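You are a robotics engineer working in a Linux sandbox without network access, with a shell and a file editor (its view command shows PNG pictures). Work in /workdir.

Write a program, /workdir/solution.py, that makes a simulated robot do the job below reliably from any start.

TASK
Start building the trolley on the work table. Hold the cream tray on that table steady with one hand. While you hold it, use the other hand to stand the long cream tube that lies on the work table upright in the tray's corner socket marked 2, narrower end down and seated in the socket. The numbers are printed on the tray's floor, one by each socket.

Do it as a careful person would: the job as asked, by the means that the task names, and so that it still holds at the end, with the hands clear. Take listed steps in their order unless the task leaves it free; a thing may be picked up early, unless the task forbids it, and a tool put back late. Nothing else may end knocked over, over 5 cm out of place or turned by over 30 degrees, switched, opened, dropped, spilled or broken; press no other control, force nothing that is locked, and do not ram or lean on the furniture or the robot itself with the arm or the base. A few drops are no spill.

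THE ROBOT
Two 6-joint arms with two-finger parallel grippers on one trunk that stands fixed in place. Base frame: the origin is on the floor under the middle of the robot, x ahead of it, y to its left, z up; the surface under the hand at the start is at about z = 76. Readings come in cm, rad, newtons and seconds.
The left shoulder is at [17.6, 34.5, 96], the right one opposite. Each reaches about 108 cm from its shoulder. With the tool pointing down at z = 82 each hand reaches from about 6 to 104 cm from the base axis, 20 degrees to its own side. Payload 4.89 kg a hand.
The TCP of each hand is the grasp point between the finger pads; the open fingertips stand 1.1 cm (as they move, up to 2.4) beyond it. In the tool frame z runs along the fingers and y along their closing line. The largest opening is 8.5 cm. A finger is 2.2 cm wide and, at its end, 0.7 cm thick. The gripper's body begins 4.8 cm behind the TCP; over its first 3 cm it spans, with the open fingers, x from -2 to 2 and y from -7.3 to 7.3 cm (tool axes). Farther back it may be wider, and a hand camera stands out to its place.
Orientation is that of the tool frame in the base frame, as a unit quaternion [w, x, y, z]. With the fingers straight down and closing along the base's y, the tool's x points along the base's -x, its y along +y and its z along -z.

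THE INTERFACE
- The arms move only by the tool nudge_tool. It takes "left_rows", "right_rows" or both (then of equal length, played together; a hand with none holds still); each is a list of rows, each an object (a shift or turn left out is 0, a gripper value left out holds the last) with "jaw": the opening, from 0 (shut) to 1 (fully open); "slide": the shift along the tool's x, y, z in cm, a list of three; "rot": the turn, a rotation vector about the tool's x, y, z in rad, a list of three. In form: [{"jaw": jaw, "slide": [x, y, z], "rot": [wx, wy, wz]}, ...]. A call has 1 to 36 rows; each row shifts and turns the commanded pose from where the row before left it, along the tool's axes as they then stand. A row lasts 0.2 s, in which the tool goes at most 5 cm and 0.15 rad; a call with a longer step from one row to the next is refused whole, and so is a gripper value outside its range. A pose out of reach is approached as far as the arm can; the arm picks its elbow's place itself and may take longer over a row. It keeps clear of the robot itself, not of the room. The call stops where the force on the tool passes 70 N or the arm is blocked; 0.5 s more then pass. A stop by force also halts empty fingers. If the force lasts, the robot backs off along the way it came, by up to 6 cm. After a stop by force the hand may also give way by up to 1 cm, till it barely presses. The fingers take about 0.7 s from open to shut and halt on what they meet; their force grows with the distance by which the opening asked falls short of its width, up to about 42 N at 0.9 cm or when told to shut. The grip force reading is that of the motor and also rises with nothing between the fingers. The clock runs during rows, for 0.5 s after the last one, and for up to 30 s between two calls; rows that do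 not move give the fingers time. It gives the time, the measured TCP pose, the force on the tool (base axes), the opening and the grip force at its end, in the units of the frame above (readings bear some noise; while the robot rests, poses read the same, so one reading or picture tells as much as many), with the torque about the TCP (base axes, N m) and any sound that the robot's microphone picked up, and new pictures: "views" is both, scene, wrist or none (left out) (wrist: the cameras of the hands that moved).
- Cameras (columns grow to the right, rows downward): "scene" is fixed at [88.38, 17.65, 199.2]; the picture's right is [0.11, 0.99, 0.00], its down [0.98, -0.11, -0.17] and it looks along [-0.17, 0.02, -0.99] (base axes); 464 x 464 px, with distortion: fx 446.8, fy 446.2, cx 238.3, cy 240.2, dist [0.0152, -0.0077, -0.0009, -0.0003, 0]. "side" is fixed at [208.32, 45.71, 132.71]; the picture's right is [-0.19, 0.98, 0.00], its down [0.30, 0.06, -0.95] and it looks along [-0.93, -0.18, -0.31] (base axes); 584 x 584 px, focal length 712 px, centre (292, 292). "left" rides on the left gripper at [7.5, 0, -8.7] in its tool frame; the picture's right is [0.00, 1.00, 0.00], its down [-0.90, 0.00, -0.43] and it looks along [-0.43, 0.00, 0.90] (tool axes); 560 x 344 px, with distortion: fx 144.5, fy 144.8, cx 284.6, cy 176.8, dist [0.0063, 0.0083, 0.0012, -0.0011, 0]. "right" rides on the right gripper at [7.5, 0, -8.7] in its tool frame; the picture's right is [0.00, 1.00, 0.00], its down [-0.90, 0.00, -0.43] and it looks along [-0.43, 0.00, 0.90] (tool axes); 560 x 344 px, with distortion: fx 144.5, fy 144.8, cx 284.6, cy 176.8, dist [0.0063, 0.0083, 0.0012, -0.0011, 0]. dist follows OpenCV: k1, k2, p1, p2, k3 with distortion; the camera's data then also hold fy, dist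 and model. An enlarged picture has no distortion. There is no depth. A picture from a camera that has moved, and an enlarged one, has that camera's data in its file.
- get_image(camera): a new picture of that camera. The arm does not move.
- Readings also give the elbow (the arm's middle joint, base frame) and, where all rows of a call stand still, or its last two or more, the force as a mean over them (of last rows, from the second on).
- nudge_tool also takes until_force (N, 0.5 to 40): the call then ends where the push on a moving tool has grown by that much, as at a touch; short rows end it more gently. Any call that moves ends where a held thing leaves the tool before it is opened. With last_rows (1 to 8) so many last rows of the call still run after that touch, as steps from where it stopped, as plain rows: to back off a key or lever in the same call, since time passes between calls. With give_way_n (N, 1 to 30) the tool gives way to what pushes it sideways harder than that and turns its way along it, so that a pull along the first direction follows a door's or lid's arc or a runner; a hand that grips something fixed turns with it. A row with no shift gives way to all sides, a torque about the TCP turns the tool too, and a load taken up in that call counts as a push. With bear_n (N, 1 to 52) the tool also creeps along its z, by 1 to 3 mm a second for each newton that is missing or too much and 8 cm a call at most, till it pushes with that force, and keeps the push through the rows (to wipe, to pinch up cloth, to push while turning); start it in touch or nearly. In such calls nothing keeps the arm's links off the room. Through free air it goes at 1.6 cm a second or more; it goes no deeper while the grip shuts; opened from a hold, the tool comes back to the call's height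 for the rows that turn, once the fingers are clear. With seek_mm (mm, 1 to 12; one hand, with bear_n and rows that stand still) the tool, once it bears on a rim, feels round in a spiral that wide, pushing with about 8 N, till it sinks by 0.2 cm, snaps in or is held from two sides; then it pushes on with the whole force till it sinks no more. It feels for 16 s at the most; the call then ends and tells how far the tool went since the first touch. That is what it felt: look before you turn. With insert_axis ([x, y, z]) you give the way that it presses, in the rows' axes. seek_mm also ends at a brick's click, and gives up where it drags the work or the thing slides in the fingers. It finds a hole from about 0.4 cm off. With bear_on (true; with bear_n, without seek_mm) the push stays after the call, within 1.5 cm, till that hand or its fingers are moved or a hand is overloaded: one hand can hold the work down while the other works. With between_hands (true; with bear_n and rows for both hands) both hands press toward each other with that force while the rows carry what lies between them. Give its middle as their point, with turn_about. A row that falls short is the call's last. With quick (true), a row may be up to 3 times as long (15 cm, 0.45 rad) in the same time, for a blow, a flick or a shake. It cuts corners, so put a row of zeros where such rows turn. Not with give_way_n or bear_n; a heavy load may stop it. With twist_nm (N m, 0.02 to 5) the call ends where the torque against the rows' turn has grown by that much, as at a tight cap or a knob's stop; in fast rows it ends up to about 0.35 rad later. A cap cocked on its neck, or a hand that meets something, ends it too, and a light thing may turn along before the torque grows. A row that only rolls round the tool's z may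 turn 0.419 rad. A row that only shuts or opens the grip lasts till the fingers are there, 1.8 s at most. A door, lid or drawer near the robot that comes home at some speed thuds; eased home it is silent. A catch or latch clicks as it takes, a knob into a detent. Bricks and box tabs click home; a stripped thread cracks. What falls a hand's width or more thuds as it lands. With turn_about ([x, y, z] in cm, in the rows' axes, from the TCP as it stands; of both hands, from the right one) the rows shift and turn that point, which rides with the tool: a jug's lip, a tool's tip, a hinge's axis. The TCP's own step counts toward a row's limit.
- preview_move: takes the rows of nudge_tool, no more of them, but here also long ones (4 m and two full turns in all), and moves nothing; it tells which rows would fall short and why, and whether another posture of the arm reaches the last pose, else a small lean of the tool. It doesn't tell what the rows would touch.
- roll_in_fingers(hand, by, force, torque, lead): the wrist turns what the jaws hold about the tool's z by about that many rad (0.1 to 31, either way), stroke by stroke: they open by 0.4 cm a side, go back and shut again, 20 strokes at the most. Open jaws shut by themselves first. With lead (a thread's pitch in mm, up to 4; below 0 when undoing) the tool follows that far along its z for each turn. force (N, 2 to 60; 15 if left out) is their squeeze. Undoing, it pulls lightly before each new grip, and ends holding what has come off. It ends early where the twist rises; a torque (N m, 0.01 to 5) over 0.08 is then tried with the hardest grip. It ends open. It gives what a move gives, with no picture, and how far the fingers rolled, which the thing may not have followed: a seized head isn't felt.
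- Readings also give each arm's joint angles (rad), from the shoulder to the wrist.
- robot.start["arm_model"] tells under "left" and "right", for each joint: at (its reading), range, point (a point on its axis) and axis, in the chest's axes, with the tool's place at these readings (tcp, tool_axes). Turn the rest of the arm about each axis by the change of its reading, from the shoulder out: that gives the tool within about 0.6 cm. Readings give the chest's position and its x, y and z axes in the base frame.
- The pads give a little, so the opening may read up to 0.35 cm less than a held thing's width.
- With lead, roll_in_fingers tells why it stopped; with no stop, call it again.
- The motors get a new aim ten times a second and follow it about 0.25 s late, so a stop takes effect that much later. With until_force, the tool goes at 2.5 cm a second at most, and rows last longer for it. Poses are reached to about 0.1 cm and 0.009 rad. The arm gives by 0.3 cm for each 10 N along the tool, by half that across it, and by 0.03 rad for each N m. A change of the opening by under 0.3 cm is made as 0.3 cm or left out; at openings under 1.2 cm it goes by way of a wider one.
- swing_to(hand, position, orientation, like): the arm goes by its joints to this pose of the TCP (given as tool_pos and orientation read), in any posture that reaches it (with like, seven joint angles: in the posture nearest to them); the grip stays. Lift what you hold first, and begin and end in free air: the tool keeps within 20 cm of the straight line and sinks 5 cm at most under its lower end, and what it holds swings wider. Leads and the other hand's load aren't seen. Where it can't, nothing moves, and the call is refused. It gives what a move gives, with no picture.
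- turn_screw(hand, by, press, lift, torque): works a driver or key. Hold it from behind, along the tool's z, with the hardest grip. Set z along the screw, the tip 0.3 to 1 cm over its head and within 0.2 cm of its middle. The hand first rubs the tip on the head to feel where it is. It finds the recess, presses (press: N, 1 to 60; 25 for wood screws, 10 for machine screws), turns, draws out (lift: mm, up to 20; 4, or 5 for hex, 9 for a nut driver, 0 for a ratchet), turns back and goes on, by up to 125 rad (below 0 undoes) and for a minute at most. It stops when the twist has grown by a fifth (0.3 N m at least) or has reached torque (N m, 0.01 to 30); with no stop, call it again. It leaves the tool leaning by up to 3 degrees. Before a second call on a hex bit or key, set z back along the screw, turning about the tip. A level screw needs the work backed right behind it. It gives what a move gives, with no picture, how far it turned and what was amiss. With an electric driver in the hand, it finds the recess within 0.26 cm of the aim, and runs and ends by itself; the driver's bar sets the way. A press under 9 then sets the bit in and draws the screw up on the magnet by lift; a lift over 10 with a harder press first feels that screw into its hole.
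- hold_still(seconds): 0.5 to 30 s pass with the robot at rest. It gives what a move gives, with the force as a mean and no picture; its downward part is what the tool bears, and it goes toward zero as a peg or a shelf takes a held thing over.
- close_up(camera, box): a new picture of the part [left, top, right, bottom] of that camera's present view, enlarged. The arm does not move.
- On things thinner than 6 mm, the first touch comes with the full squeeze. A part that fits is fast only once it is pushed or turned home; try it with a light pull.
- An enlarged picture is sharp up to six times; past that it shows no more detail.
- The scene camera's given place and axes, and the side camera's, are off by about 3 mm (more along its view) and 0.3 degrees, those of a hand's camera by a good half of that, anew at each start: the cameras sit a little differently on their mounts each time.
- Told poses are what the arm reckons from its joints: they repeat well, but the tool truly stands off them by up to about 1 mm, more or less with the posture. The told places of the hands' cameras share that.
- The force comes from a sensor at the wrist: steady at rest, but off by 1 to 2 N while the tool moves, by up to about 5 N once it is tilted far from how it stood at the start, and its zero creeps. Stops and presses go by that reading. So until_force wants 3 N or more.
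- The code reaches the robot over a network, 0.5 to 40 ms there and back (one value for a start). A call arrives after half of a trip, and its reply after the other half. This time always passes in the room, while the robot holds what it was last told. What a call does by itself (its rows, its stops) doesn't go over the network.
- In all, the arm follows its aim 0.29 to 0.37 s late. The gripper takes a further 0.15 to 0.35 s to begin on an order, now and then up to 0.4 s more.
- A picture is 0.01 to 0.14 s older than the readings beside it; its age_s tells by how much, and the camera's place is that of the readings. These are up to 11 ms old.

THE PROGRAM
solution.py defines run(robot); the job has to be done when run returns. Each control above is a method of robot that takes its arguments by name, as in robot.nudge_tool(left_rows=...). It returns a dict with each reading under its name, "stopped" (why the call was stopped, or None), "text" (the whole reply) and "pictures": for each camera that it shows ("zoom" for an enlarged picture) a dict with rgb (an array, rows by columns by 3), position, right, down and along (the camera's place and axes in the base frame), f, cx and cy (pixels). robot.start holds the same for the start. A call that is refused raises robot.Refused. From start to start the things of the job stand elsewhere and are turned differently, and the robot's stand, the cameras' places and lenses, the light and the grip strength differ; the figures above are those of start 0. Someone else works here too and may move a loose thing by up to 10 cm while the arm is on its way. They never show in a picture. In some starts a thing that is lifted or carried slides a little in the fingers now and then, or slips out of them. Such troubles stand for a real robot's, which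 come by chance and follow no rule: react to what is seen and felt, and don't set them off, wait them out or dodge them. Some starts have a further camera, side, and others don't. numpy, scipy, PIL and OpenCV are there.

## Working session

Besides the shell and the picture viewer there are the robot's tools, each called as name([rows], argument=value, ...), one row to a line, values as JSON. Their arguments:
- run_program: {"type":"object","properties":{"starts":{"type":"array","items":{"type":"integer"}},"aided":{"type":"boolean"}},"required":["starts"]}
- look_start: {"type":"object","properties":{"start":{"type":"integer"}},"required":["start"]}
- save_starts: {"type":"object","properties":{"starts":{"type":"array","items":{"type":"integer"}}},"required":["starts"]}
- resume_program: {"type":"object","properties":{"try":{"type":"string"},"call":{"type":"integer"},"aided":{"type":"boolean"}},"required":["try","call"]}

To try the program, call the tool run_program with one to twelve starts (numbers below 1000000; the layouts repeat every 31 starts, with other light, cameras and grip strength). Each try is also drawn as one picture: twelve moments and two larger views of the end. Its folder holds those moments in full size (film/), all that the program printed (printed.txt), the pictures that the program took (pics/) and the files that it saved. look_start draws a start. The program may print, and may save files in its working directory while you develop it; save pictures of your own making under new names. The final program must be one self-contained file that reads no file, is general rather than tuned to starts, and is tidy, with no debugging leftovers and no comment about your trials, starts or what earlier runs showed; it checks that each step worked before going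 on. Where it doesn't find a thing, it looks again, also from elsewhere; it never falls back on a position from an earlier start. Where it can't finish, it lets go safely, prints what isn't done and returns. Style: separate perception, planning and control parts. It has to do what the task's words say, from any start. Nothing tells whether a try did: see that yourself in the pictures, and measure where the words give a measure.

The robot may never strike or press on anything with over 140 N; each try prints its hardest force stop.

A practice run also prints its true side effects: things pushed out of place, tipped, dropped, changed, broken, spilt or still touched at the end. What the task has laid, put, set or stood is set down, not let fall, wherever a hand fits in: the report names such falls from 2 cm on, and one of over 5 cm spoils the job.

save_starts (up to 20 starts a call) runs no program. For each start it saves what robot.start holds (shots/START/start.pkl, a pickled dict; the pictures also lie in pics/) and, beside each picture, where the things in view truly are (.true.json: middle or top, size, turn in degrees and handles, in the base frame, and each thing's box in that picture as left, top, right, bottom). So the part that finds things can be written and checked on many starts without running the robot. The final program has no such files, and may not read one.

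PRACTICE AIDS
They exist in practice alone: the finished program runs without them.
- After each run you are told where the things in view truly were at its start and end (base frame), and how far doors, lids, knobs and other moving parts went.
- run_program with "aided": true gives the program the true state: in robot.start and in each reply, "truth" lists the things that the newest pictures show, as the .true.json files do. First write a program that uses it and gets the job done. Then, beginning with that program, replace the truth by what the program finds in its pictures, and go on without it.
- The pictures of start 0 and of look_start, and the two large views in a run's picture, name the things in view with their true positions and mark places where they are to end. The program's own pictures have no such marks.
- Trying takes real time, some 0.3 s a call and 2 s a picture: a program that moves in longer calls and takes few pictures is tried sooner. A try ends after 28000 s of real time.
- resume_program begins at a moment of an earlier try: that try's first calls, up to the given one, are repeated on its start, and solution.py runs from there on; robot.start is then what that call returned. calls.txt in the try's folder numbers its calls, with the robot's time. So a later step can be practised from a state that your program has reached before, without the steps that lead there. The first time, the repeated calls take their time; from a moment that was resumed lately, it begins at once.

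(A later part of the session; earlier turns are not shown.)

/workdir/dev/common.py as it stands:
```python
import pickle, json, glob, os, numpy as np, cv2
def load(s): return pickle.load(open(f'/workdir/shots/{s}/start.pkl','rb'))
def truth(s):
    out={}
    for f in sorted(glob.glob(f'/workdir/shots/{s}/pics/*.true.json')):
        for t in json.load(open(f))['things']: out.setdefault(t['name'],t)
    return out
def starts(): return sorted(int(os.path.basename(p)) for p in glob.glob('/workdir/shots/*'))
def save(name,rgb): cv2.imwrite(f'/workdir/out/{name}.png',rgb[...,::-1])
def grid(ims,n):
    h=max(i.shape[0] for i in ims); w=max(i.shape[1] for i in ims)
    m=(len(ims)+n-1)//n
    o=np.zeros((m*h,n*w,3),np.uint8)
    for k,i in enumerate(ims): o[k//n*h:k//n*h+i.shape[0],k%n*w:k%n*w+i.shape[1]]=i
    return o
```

View /workdir/out/scenes0.png

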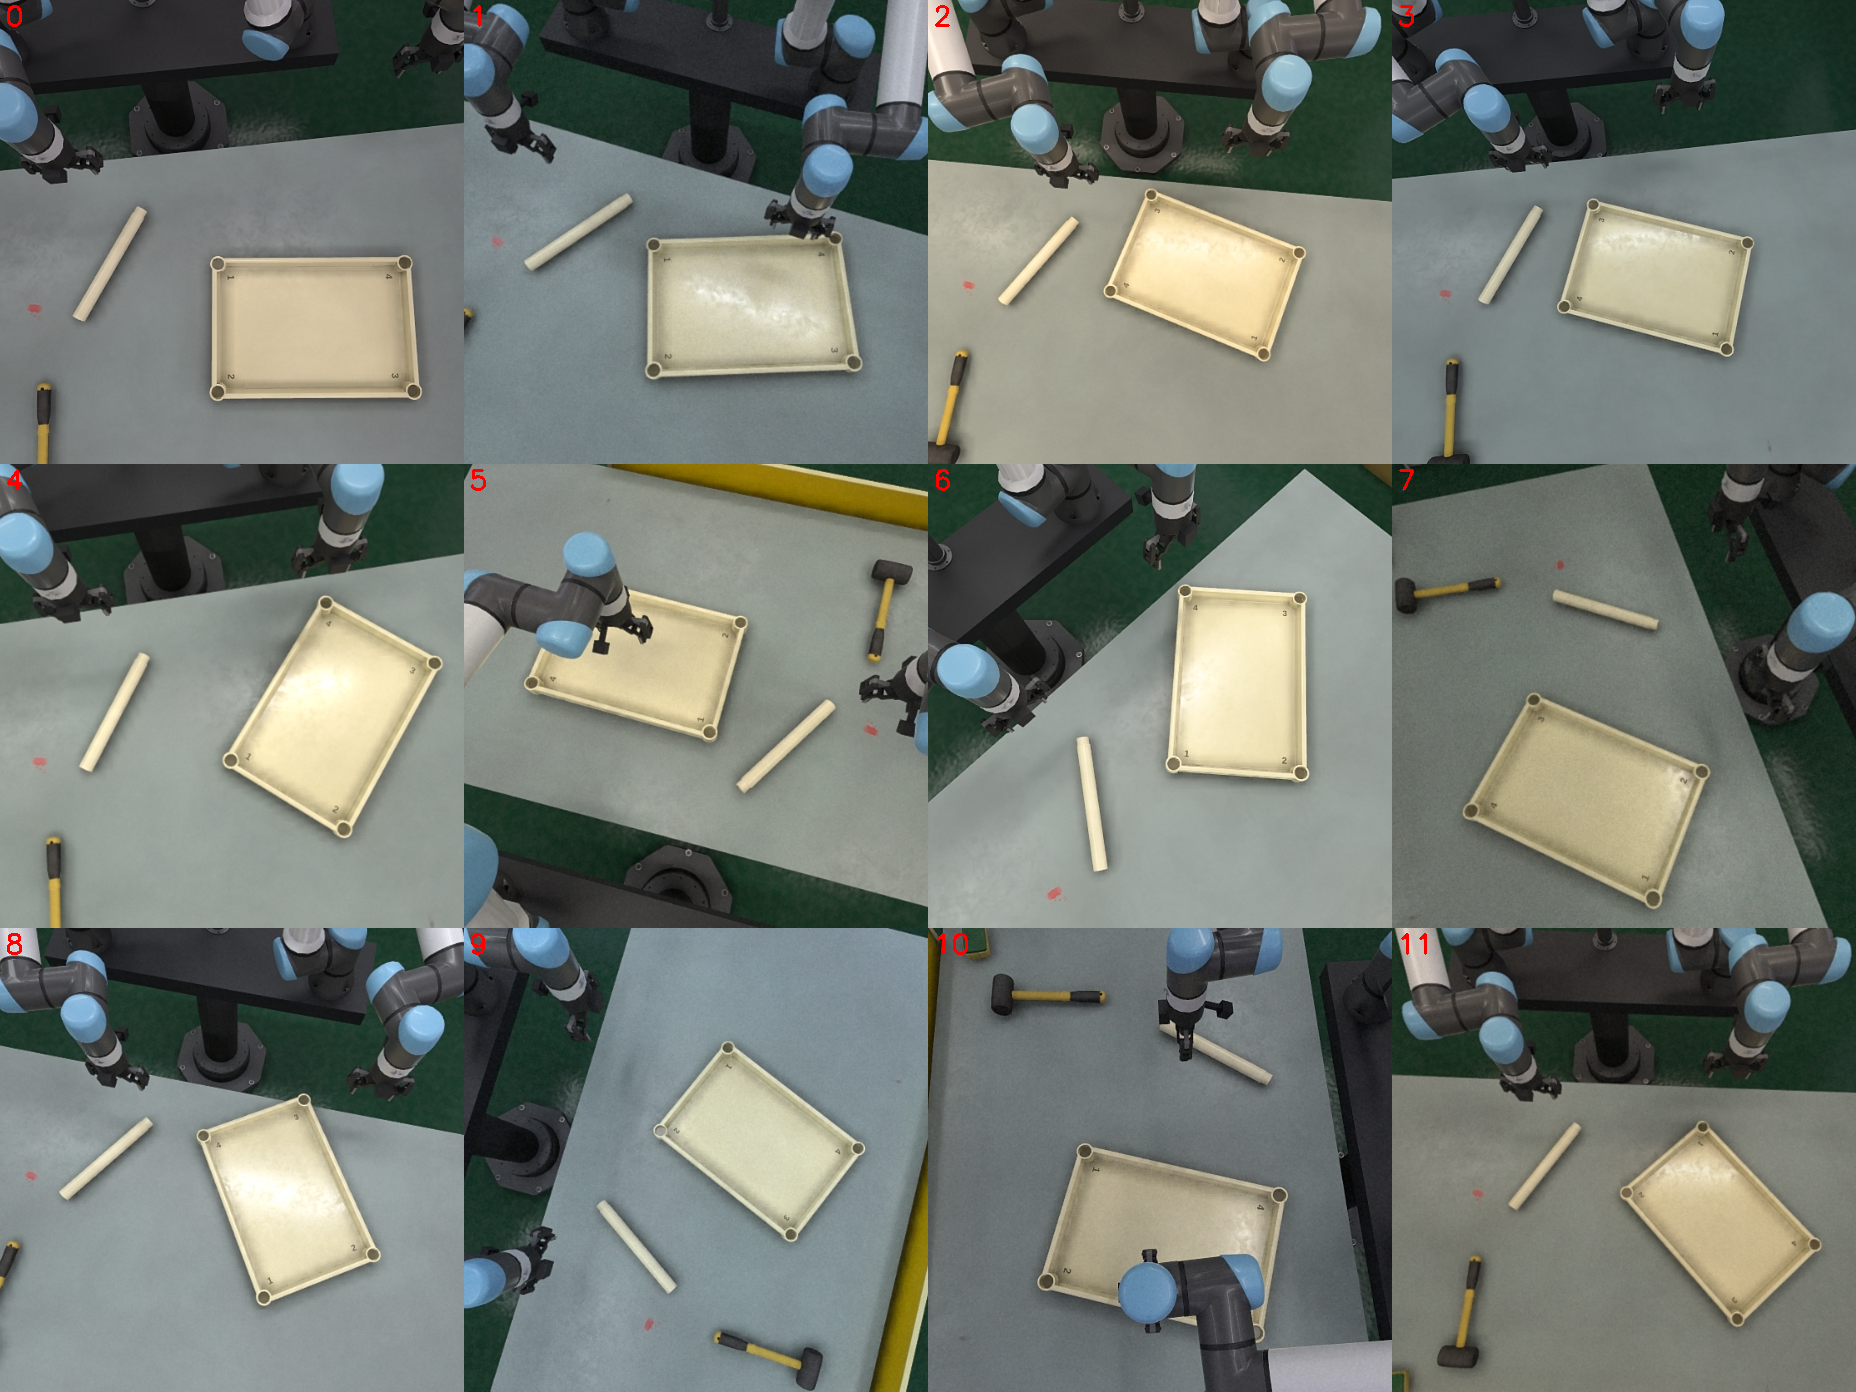

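View /workdir/out/scenes1.png

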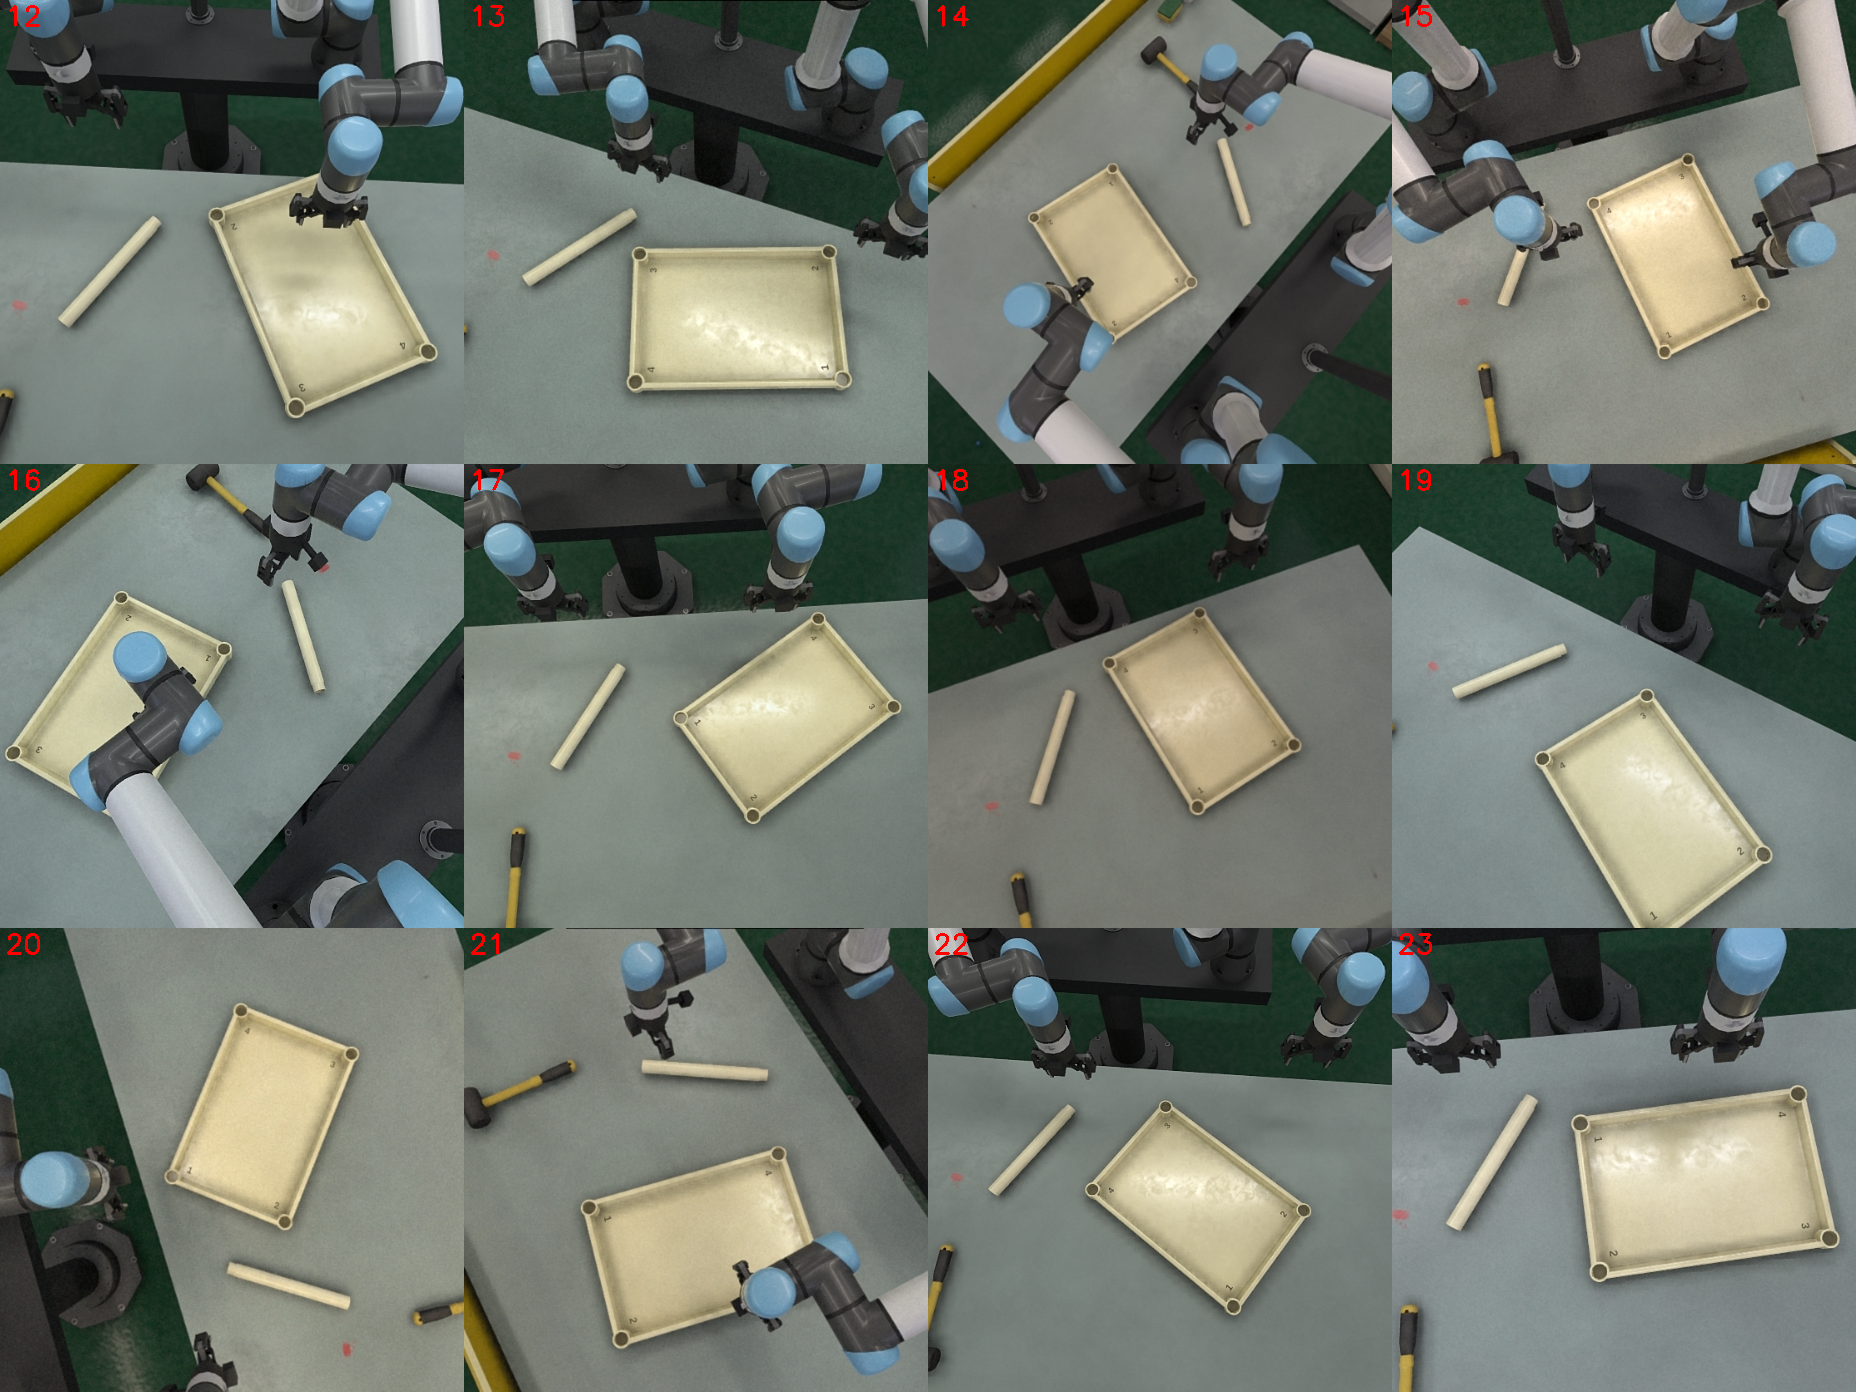

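View /workdir/out/scenes2.png

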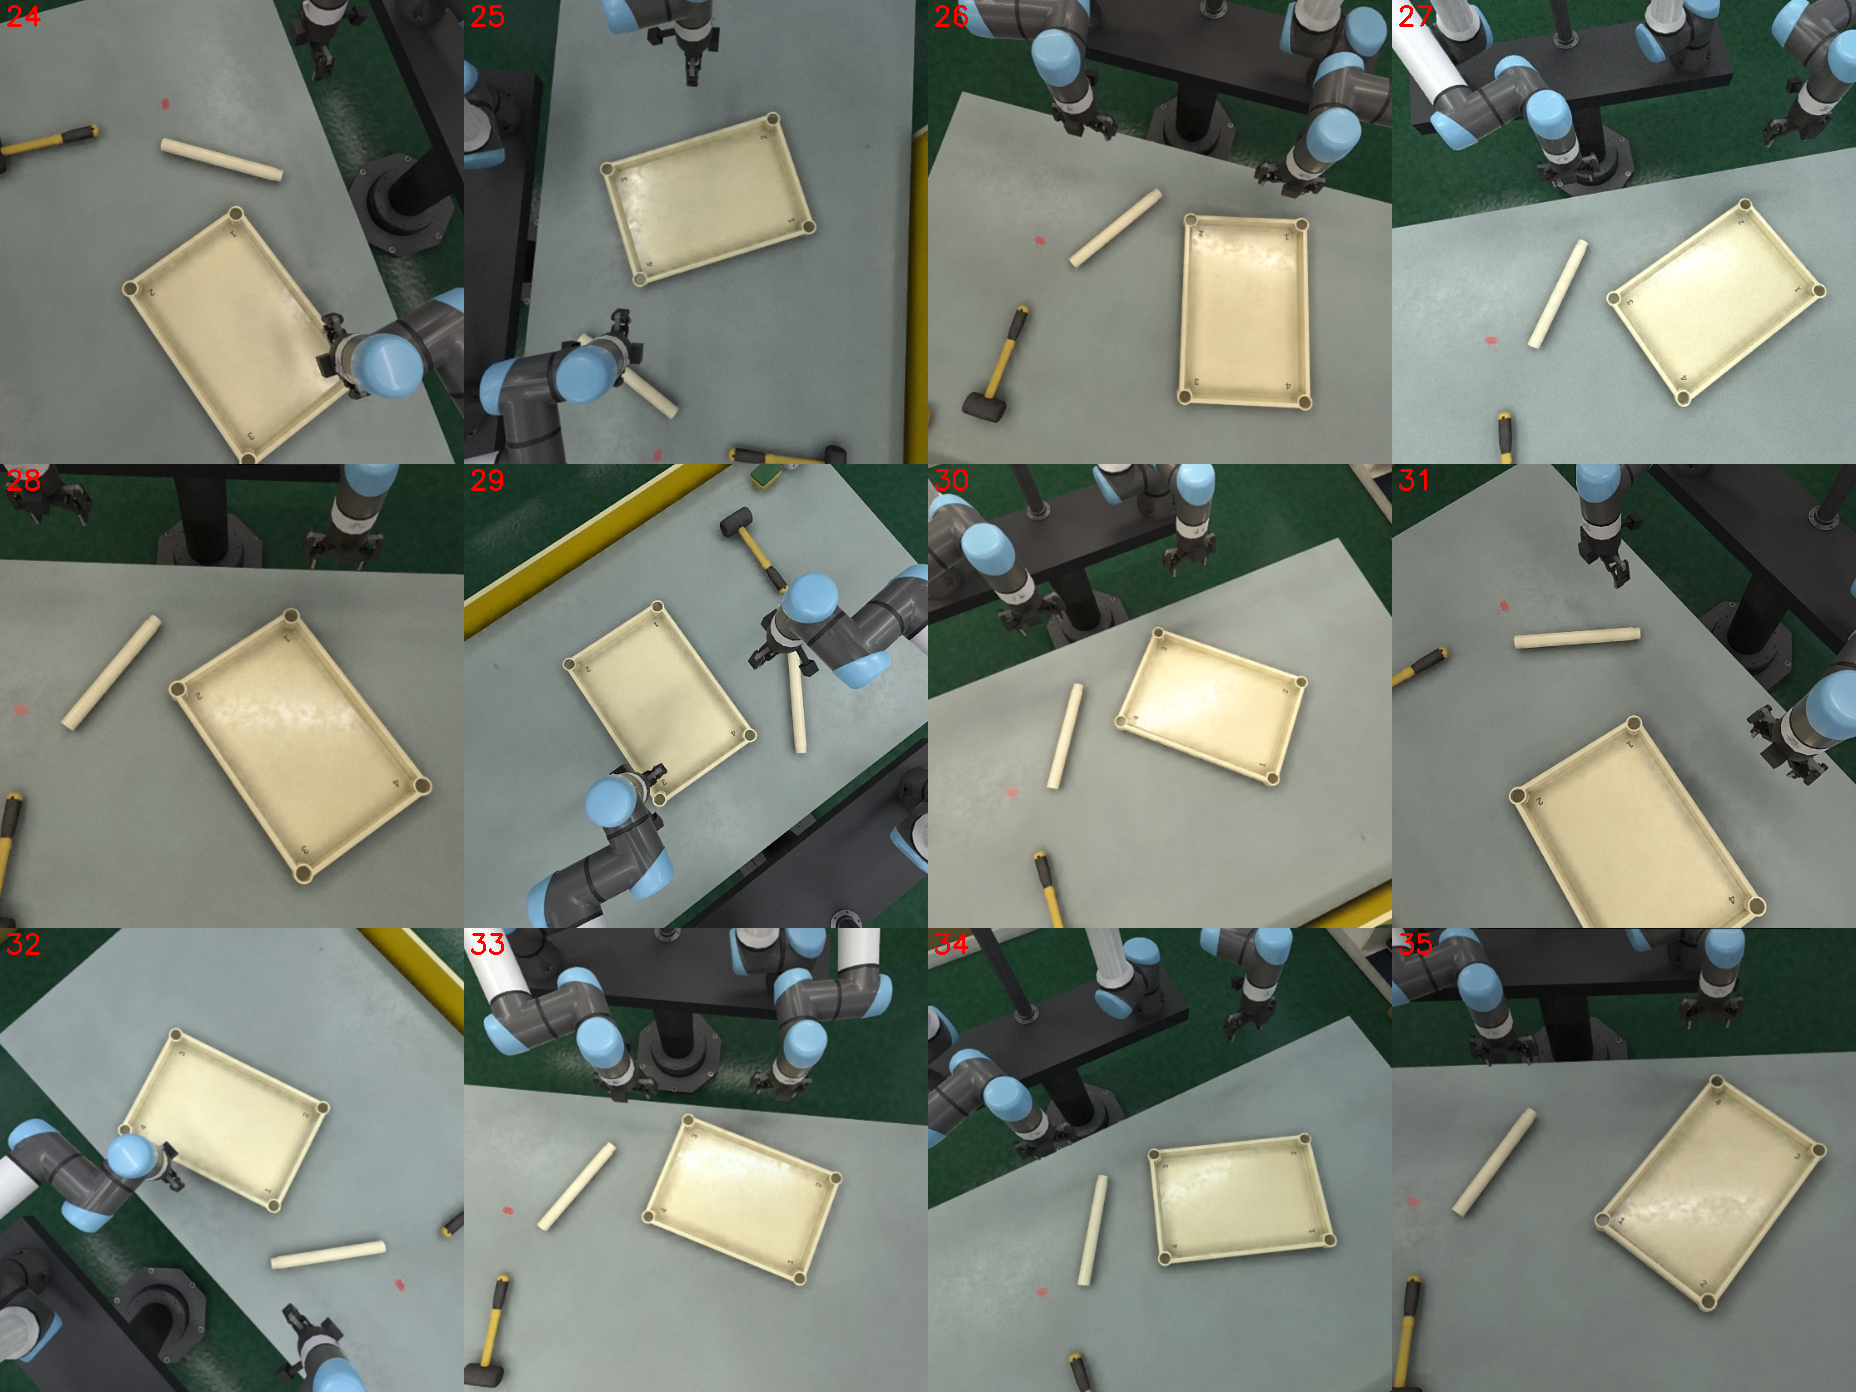

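```bash
cd /workdir; cat > solution.py <<'E'
import numpy as np, pickle
def proj(c,p):
    d=np.array(p)-c['position']; z=d@c['along']
    return c['cx']+c['f']*(d@c['right'])/z, c['cy']+c['f']*(d@c['down'])/z
def run(robot):
    s=robot.start
    print([a for a in dir(robot) if not a.startswith('_')])
    print(s.get('truth'))
    out={}
    pts={'endA':(70.2-14*0.829, -15.1+14*0.559,77.7),'endB':(70.2+14*0.829, -15.1-14*0.559,77.7),'s2':(106.8,10.6,78.5),'s3':(112.2,61,78.5),'s1':(73.8,13.6,78.5)}
    for cam,h in (('scene',24),('side',40)):
        for k,p in pts.items():
            u,v=proj(s['pictures'][cam],p)
            r=robot.close_up(camera=cam,box=[int(u-h),int(v-h),int(u+h),int(v+h)])
            z=r['pictures']['zoom']
            print(cam,k,[int(u-h),int(v-h),int(u+h),int(v+h)],{a:(b.shape if a=='rgb' else b) for a,b in z.items()})
            out[cam,k]=z
    print(r['text'])
    r=robot.close_up(camera='right',box=[240,130,340,240]); print({a:(b.shape if a=='rgb' else b) for a,b in r['pictures']['zoom'].items()})
    r=robot.close_up(camera='right',box=[0,0,560,344]); print({a:(b.shape if a=='rgb' else b) for a,b in r['pictures']['zoom'].items()})
    r=robot.close_up(camera='scene',box=[0,0,464,464]); print({a:(b.shape if a=='rgb' else b) for a,b in r['pictures']['zoom'].items()})
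    r=robot.preview_move(right_rows=[{'slide':[-10,0,10]},{'rot':[0,1.57,0]},{'slide':[0,0,100]}]); print(r)
    r=robot.nudge_tool(right_rows=[{'slide':[-2,0,2]}]*4); print(r['text']); print({k:v for k,v in r.items() if k not in('text','pictures')})
E
```

```text
(no output)
```

run_program(starts=[0], aided=true)

```text
start 0: the program ran to its end; ended at 2 s after 15 calls; force stops 0; side effects: none; picture: runs/003_start0/film.png
truly, at the start (base frame, cm): base tray middle [93.0, 37.2, 78.3], turned -6.0 degrees; trolley post middle [70.2, -15.1, 77.7], turned -124.0 degrees; base tray socket number 2 top [106.8, 10.6, 78.5], turned -6.0 degrees
truly, at the end (base frame, cm): base tray middle [93.0, 37.2, 78.3], turned -6.0 degrees; trolley post middle [70.2, -15.1, 77.7], turned -124.0 degrees; base tray socket number 2 top [106.8, 10.6, 78.5], turned -6.0 degrees
the shoulder); short by 0.1 cm and 0.524 rad; another posture of the arm reaches the last pose)', 'truth': [{'name': 'base tray', 'centre': [93.0, 37.2, 78.3], 'size': [37.2, 54.2, 4.5], 'yaw': -6.0, 'tilt': 0, 'foot_top_z': [76.0, 80.5]}, {'name': 'trolley post', 'centre': [70.2, -15.1, 77.7], 'size': [3.5, 3.5, 34.0], 'yaw': -124.0, 'tilt': 90, 'foot_top_z': [75.7, 79.7]}, {'name': 'base tray socket number 2', 'top': [106.8, 10.6, 78.5], 'size': [3.4, 3.4], 'yaw': -6.0}], 'pictures': {}}
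t: 1.9
left_tool_pos: [37.23, 65.3, 104.36]
left_orientation: [0.0, 0.0, 1.0, 0.0]
left_wrist_force: [-0.1, -0.6, 0.2]
left_torque: [0.1, -0.02, 0.0]
left_grip_width: 8.51
left_gripper_force: 0.0
left_joint angles: [-0.991, -0.279, 0.0, 2.063, 1.784, 1.571, -0.991]
left_elbow: [0.19, 31.8, 136.78]
right_tool_pos: [62.4, -13.42, 100.43]
right_orientation: [-0.001, 0.0, 1.0, 0.0]
right_wrist_force: [0.0, -0.2, 0.6]
right_torque: [0.0, -0.02, 0.01]
right_grip_width: 8.51
right_gripper_force: 0.0
right_joint angles: [0.255, 0.344, 0.0, 1.522, 1.866, 1.569, 0.255]
right_elbow: [19.7, -37.69, 136.03]
right joints allow a turn about the tool's z of: [2.793, -3.316]
chest position: [0.02, 0.01, 96.0]
chest axes: [[1.0, 0.0, -0.0001], [0.0, 1.0, 0.0], [0.0001, 0.0, 1.0]]
{'stopped': None, 't': 1.9, 'left_tool_pos': [37.23, 65.3, 104.36], 'left_orientation': [0.0, 0.0, 1.0, 0.0], 'left_wrist_force': [-0.1, -0.6, 0.2], 'left_torque': [0.1, -0.02, 0.0], 'left_grip_width': 8.51, 'left_gripper_force': 0.0, 'left_joint angles': [-0.991, -0.279, 0.0, 2.063, 1.784, 1.571, -0.991], 'left_elbow': [0.19, 31.8, 136.78], 'right_tool_pos': [62.4, -13.42, 100.43], 'right_orientation': [-0.001, 0.0, 1.0, 0.0], 'right_wrist_force': [0.0, -0.2, 0.6], 'right_torque': [0.0, -0.02, 0.01], 'right_grip_width': 8.51, 'right_gripper_force': 0.0, 'right_joint angles': [0.255, 0.344, 0.0, 1.522, 1.866, 1.569, 0.255], 'right_elbow': [19.7, -37.69, 136.03], "right joints allow a turn about the tool's z of": [2.793, -3.316], 'chest position': [0.02, 0.01, 96.0], 'chest axes': [[1.0, 0.0, -0.0001], [0.0, 1.0, 0.0], [0.0001, 0.0, 1.0]], 'truth': [{'name': 'base tray', 'centre': [93.0, 37.2, 78.3], 'size': [37.2, 54.2, 4.5], 'yaw': -6.0, 'tilt': 0, 'foot_top_z': [76.0, 80.5]}, {'name': 'trolley post', 'centre':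 [70.2, -15.1, 77.7], 'size': [3.5, 3.5, 34.0], 'yaw': -124.0, 'tilt': 90, 'foot_top_z': [75.7, 79.7]}, {'name': 'base tray socket number 2', 'top': [106.8, 10.6, 78.5], 'size': [3.4, 3.4], 'yaw': -6.0}]}
```

```bash
cd /workdir; ls -R runs/003_start0 | head -60; cat runs/003_start0/calls.txt; cut -c1-900 runs/003_start0/printed.txt | head -50; cd dev; python3 -c "
from common import *
fs=sorted(glob.glob('/workdir/runs/003_start0/pics/*zoom*.png'))
ims=[cv2.imread(f)[...,::-1] for f in fs]
print([i.shape for i in ims])
save('z',grid([cv2.resize(i,(380,380)) for i in ims[:10]],5))
"
```

```text
runs/003_start0:
calls.txt
film
film.png
pics
printed.txt
solution.py

runs/003_start0/film:
00_0s.png
01_0s.png
02_0s.png
03_0s.png
04_0s.png
05_0s.png
06_2s.png
07_2s.png
08_2s.png
09_2s.png
10_2s.png
11_2s.png

runs/003_start0/pics:
000_left.json
000_left.png
000_right.json
000_right.png
000_scene.json
000_scene.png
000_side.json
000_side.png
001_zoom.json
001_zoom.png
002_zoom.json
002_zoom.png
003_zoom.json
003_zoom.png
004_zoom.json
004_zoom.png
005_zoom.json
005_zoom.png
006_zoom.json
006_zoom.png
007_zoom.json
007_zoom.png
008_zoom.json
008_zoom.png
009_zoom.json
009_zoom.png
010_zoom.json
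010_zoom.png
011_zoom.json
011_zoom.png
012_zoom.json
012_zoom.png
013_zoom.json
013_zoom.png
1 0.1 s close_up
2 0.1 s close_up
3 0.1 s close_up
4 0.1 s close_up
5 0.2 s close_up
6 0.2 s close_up
7 0.2 s close_up
8 0.3 s close_up
9 0.3 s close_up
10 0.3 s close_up
11 0.3 s close_up
12 0.4 s close_up
13 0.4 s close_up
14 0.4 s preview_move
15 1.9 s nudge_tool
['Refused', 'start']
[{'name': 'base tray', 'centre': [93.0, 37.2, 78.3], 'size': [37.2, 54.2, 4.5], 'yaw': -6.0, 'tilt': 0, 'foot_top_z': [76.0, 80.5]}, {'name': 'trolley post', 'centre': [70.2, -15.1, 77.7], 'size': [3.5, 3.5, 34.0], 'yaw': -124.0, 'tilt': 90, 'foot_top_z': [75.7, 79.7]}, {'name': 'base tray socket number 2', 'top': [106.8, 10.6, 78.5], 'size': [3.4, 3.4], 'yaw': -6.0}]
scene endA [113, 194, 161, 242] {'position': array([ 88.38,  17.65, 199.2 ]), 'right': array([0.1076, 0.9942, 0.    ]), 'down': array([ 0.98  , -0.106 , -0.1684]), 'along': array([-0.1674,  0.0181, -0.9857]), 'f': 4314.7, 'cx': 1208.9, 'cy': 446.3, 'age_s': 0.12, 'rgb': (464, 464, 3)}
scene endB [61, 284, 109, 332] {'position': array([ 88.38,  17.65, 199.2 ]), 'right': array([0.1076, 0.9942, 0.    ]), 'down': array([ 0.98  , -0.106 , -0.1684]), 'along': array([-0.1674,  0.0181, -0.9857]), 'f': 4314.7, 'cx': 1709.4, 'cy': -423.2, 'age_s': 0.117, 'rgb': (464, 464, 3)}
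scene s2 [194, 367, 242, 415] {'position': array([ 88.38,  17.65, 199.2 ]), 'right': array([0.1076, 0.9942, 0.    ]), 'down': array([ 0.98  , -0.106 , -0.1684]), 'along': array([-0.1674,  0.0181, -0.9857]), 'f': 4322.2, 'cx': 427.7, 'cy': -1227.7, 'age_s': 0.113, 'rgb': (464, 464, 3)}
scene s3 [390, 367, 438, 415] {'position': array([ 88.38,  17.65, 199.2 ]), 'right': array([0.1076, 0.9942, 0.    ]), 'down': array([ 0.98  , -0.106 , -0.1684]), 'along': array([-0.1674,  0.0181, -0.9857]), 'f': 4322.2, 'cx': -1463.6, 'cy': -1225.7, 'age_s': 0.11, 'rgb': (464, 464, 3)}
scene s1 [193, 240, 241, 288] {'position': array([ 88.38,  17.65, 199.2 ]), 'right': array([0.1076, 0.9942, 0.    ]), 'down': array([ 0.98  , -0.106 , -0.1684]), 'along': array([-0.1674,  0.0181, -0.9857]), 'f': 4314.7, 'cx': 437.4, 'cy': 1.5, 'age_s': 0.13, 'rgb': (464, 464, 3)}
side endA [151, 266, 231, 346] {'position': array([208.32,  45.71, 132.71]), 'right': array([-0.19  ,  0.9818,  0.    ]), 'down': array([ 0.305 ,  0.059 , -0.9505]), 'along': array([-0.9332, -0.1806, -0.3107]), 'f': 5199.1, 'cx': 1029.3, 'cy': 189.8, 'age_s': 0.131, 'rgb': (584, 584, 3)}
side endB [42, 298, 122, 378] {'position': array([208.32,  45.71, 132.71]), 'right': array([-0.19  ,  0.9818,  0.    ]), 'down': array([ 0.305 ,  0.059 , -0.9505]), 'along': array([-0.9332, -0.1806, -0.3107]), 'f': 5199.1, 'cx': 1825.0, 'cy': -43.8, 'age_s': 0.138, 'rgb': (584, 584, 3)}
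side s2 [160, 363, 240, 443] {'position': array([208.32,  45.71, 132.71]), 'right': array([-0.19  ,  0.9818,  0.    ]), 'down': array([ 0.305 ,  0.059 , -0.9505]), 'along': array([-0.9332, -0.1806, -0.3107]), 'f': 5199.1, 'cx': 963.6, 'cy': -518.3, 'age_s': 0.134, 'rgb': (584, 584, 3)}
side s3 [480, 410, 560, 490] {'position': array([208.32,  45.71, 132.71]), 'right': array([-0.19  ,  0.9818,  0.    ]), 'down': array([ 0.305 ,  0.059 , -0.9505]), 'along': array([-0.9332, -0.1806, -0.3107]), 'f': 5199.1, 'cx': -1372.4, 'cy': -861.4, 'age_s': 0.131, 'rgb': (584, 584, 3)}
side s1 [223, 293, 303, 373] {'position': array([208.32,  45.71, 132.71]), 'right': array([-0.19  ,  0.9818,  0.    ]), 'down': array([ 0.305 ,  0.059 , -0.9505]), 'along': array([-0.9332, -0.1806, -0.3107]), 'f': 5199.1, 'cx': 503.7, 'cy': -7.3, 'age_s': 0.128, 'rgb': (584, 584, 3)}
7.30 times; it has an f, cx and cy of its own
{'position': array([ 46.85, -13.41, 117.2 ]), 'right': array([1.4e-03, 1.0e+00, 1.0e-04]), 'down': array([ 0.903 , -0.0013,  0.4295]), 'along': array([ 4.295e-01, -6.000e-04, -9.030e-01]), 'f': 453.4, 'cx': 262.9, 'cy': 146.3, 'age_s': 0.139, 'rgb': (344, 560, 3)}
{'position': array([ 46.85, -13.41, 117.2 ]), 'right': array([1.4e-03, 1.0e+00, 1.0e-04]), 'down': array([ 0.903 , -0.0013,  0.4295]), 'along': array([ 4.295e-01, -6.000e-04, -9.030e-01]), 'f': 148.1, 'cx': 282.0, 'cy': 176.8, 'age_s': 0.135, 'rgb': (344, 560, 3)}
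{'position': array([ 88.38,  17.65, 199.2 ]), 'right': array([0.1076, 0.9942, 0.    ]), 'down': array([ 0.98  , -0.106 , -0.1684]), 'along': array([-0.1674,  0.0181, -0.9857]), 'f': 447.7, 'cx': 238.1, 'cy': 239.7, 'age_s': 0.137, 'rgb': (464, 464, 3)}
{'stopped': None, 'text': 'right hand would fall short: row 2, 3 (row 2: joint 3 at its end (1 is at the shoulder); short by 0.1 cm and 0.524 rad; another posture of the arm reaches the last pose)', 'right hand would fall short': 'row 2, 3 (row 2: joint 3 at its end (1 is at the shoulder); short by 0.1 cm and 0.524 rad; another posture of the arm reaches the last pose)', 'truth': [{'name': 'base tray', 'centre': [93.0, 37.2, 78.3], 'size': [37.2, 54.2, 4.5], 'yaw': -6.0, 'tilt': 0, 'foot_top_z': [76.0, 80.5]}, {'name': 'trolley post', 'centre': [70.2, -15.1, 77.7], 'size': [3.5, 3.5, 34.0], 'yaw': -124.0, 'tilt': 90, 'foot_top_z': [75.7, 79.7]}, {'name': 'base tray socket number 2', 'top': [106.8, 10.6, 78.5], 'size': [3.4, 3.4], 'yaw': -6.0}], 'pictures': {}}
t: 1.9
left_tool_pos: [37.23, 65.3, 104.36]
left_orientation: [0.0, 0.0, 1.0, 0.0]
left_wrist_force: [-0.1, -0.6, 0.2]
left_torque: [0.1, -0.02, 0.0]
left_grip_width: 8.51
left_gripper_force: 0.0
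left_joint angles: [-0.991, -0.279, 0.0, 2.063, 1.784, 1.571, -0.991]
left_elbow: [0.19, 31.8, 136.78]
right_tool_pos: [62.4, -13.42, 100.43]
right_orientation: [-0.001, 0.0, 1.0, 0.0]
right_wrist_force: [0.0, -0.2, 0.6]
right_torque: [0.0, -0.02, 0.01]
right_grip_width: 8.51
right_gripper_force: 0.0
right_joint angles: [0.255, 0.344, 0.0, 1.522, 1.866, 1.569, 0.255]
right_elbow: [19.7, -37.69, 136.03]
right joints allow a turn about the tool's z of: [2.793, -3.316]
chest position: [0.02, 0.01, 96.0]
chest axes: [[1.0, 0.0, -0.0001], [0.0, 1.0, 0.0], [0.0001, 0.0, 1.0]]
{'stopped': None, 't': 1.9, 'left_tool_pos': [37.23, 65.3, 104.36], 'left_orientation': [0.0, 0.0, 1.0, 0.0], 'left_wrist_force': [-0.1, -0.6, 0.2], 'left_torque': [0.1, -0.02, 0.0], 'left_grip_width': 8.51, 'left_gripper_force': 0.0, 'left_joint angles': [-0.991, -0.279, 0.0, 2.063, 1.784, 1.571, -0.991], 'left_elbow': [0.19, 31.8, 136.78], 'right_tool_pos': [62.4, -13.42, 100.43], 'right_orientation': [-0.001, 0.0, 1.0, 0.0], 'right_wrist_force': [0.0, -0.2, 0.6], 'right_torque': [0.0, -0.02, 0.01], 'right_grip_width': 8.51, 'right_gripper_force': 0.0, 'right_joint angles': [0.255, 0.344, 0.0, 1.522, 1.866, 1.569, 0.255], 'right_elbow': [19.7, -37.69, 136.03], "right joints allow a turn about the tool's z of": [2.793, -3.316], 'chest position': [0.02, 0.01, 96.0], 'chest axes': [[1.0, 0.0, -0.0001], [0.0, 1.0, 0.0], [0.0001, 0.0, 1.0]], 'truth': [{'name': 'base tray', 'centre': [93.0, 
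[(464, 464, 3), (464, 464, 3), (464, 464, 3), (464, 464, 3), (464, 464, 3), (584, 584, 3), (584, 584, 3), (584, 584, 3), (584, 584, 3), (584, 584, 3), (344, 560, 3), (344, 560, 3), (464, 464, 3)]
```

View /workdir/out/z.png

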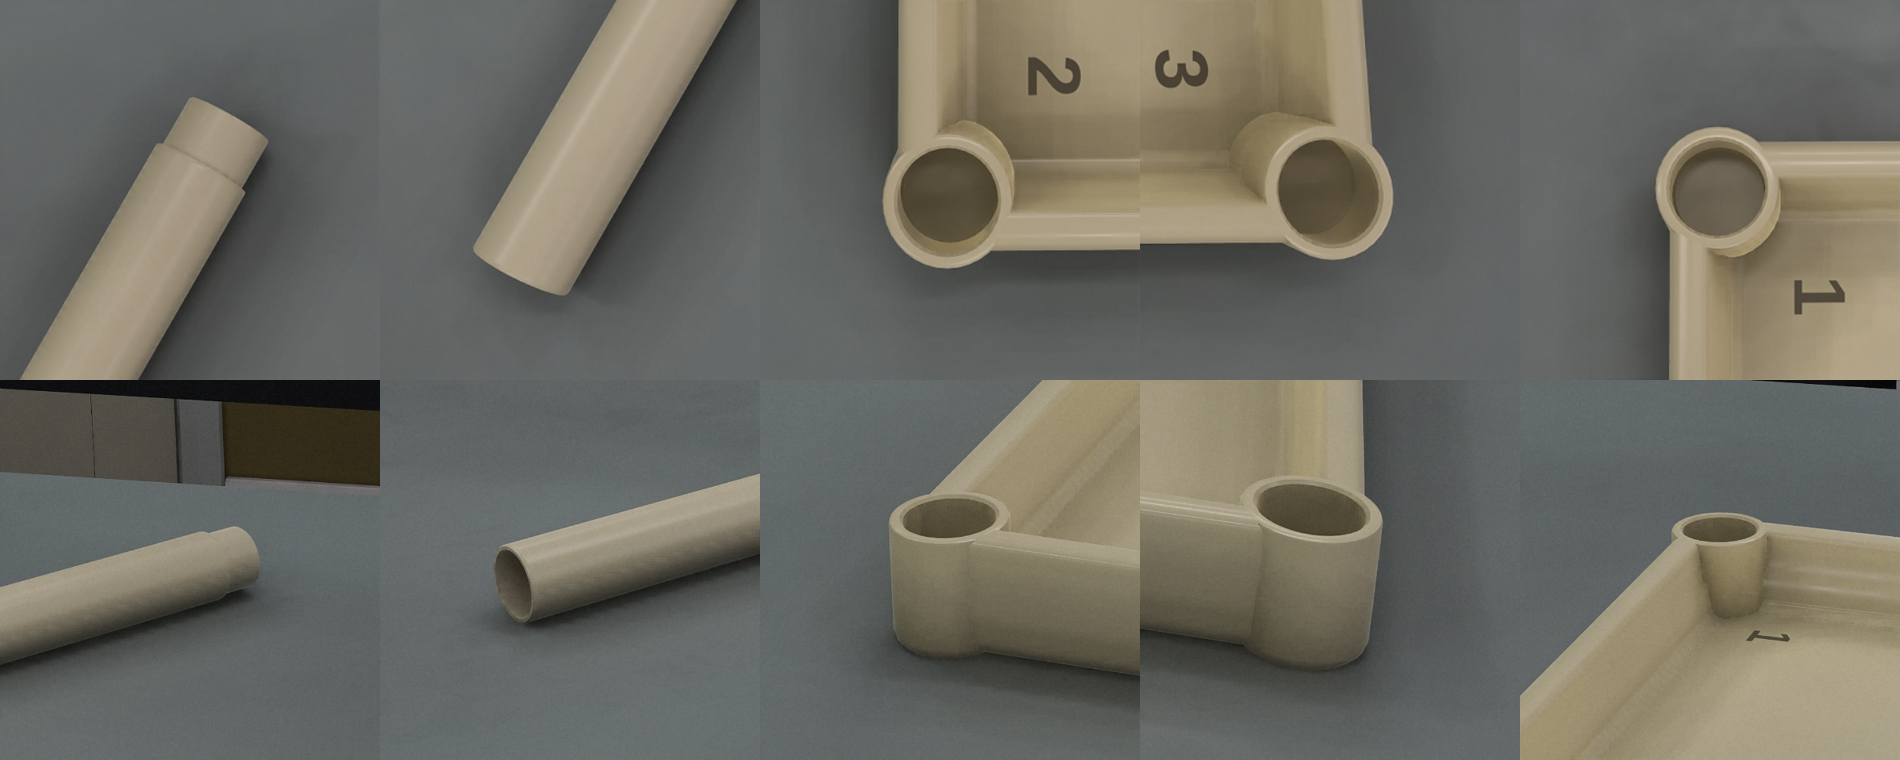

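```bash
cd /workdir/dev; python3 -c "
from common import *
ims=[]
for s in (4,5,9,10,14,19,26,29):
    d=load(s); im=cv2.resize(d['pictures']['side']['rgb'],(440,440)); cv2.putText(im,str(s),(5,25),0,0.9,(255,0,0),2); ims.append(im)
    print(s,{k:(np.round(v['position'],1),v['f'],v['rgb'].shape) for k,v in d['pictures'].items()})
save('z',grid(ims,4))
"
```

```text
4 {'scene': (array([ 95.9,  14.1, 197.3]), 453.5, (464, 464, 3)), 'right': (array([ 47.3, -12. , 115.8]), 144.5, (344, 560, 3)), 'left': (array([ 45.9,  39.3, 116.8]), 144.5, (344, 560, 3)), 'side': (array([  5.6,  88.8, 135.5]), 561.3, (584, 584, 3))}
5 {'scene': (array([ 37.2,  -3.1, 181.5]), 392.9, (464, 464, 3)), 'right': (array([ 61.5, -35. , 110.7]), 144.5, (344, 560, 3)), 'left': (array([ 64.1,  24.5, 108.3]), 144.5, (344, 560, 3)), 'side': (array([123. ,  72.2, 127.4]), 553.5, (584, 584, 3))}
9 {'scene': (array([9.020e+01, 1.000e-01, 1.909e+02]), 369.0, (464, 464, 3)), 'right': (array([ 50.4, -24. , 109.7]), 144.5, (344, 560, 3)), 'left': (array([ 46. ,  33.8, 113.5]), 144.5, (344, 560, 3)), 'side': (array([120.9,  95.6, 124.9]), 475.5, (584, 584, 3))}
10 {'scene': (array([ 67. ,  31.3, 187.9]), 440.2, (464, 464, 3)), 'right': (array([ 52.9, -21.4, 108.5]), 144.5, (344, 560, 3)), 'left': (array([ 62.4,  32.3, 108.8]), 144.5, (344, 560, 3)), 'side': (array([133.8, -54.5, 128.2]), 463.6, (584, 584, 3))}
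14 {'scene': (array([ 40.3,  17.6, 187.5]), 308.6, (464, 464, 3)), 'right': (array([ 58.1, -26.8, 108.8]), 144.5, (344, 560, 3)), 'left': (array([ 50. ,  34.9, 113.6]), 144.5, (344, 560, 3)), 'side': (array([122.2,  70.8, 121.1]), 517.2, (584, 584, 3))}
19 {'scene': (array([112.5,  43.9, 189. ]), 424.5, (464, 464, 3)), 'right': (array([ 48.5,  -1.7, 115. ]), 144.5, (344, 560, 3)), 'left': (array([ 42.3,  47.4, 115.2]), 144.5, (344, 560, 3)), 'side': (array([146.3,  99.2, 118.6]), 474.0, (584, 584, 3))}
26 {'scene': (array([ 86.7,   9.8, 186.3]), 364.1, (464, 464, 3)), 'right': (array([ 45.3, -18.8, 111.5]), 144.5, (344, 560, 3)), 'left': (array([ 46.4,  29.6, 111.3]), 144.5, (344, 560, 3)), 'side': (array([188.4,  54.4, 142.6]), 771.8, (584, 584, 3))}
29 {'scene': (array([ 53.1,   4.5, 188.2]), 354.6, (464, 464, 3)), 'right': (array([ 55.3, -23.2, 117.4]), 144.5, (344, 560, 3)), 'left': (array([ 48.9,  20.1, 111.7]), 144.5, (344, 560, 3)), 'side': (array([ 33.2,  76.5, 124.1]), 445.8, (584, 584, 3))}
```

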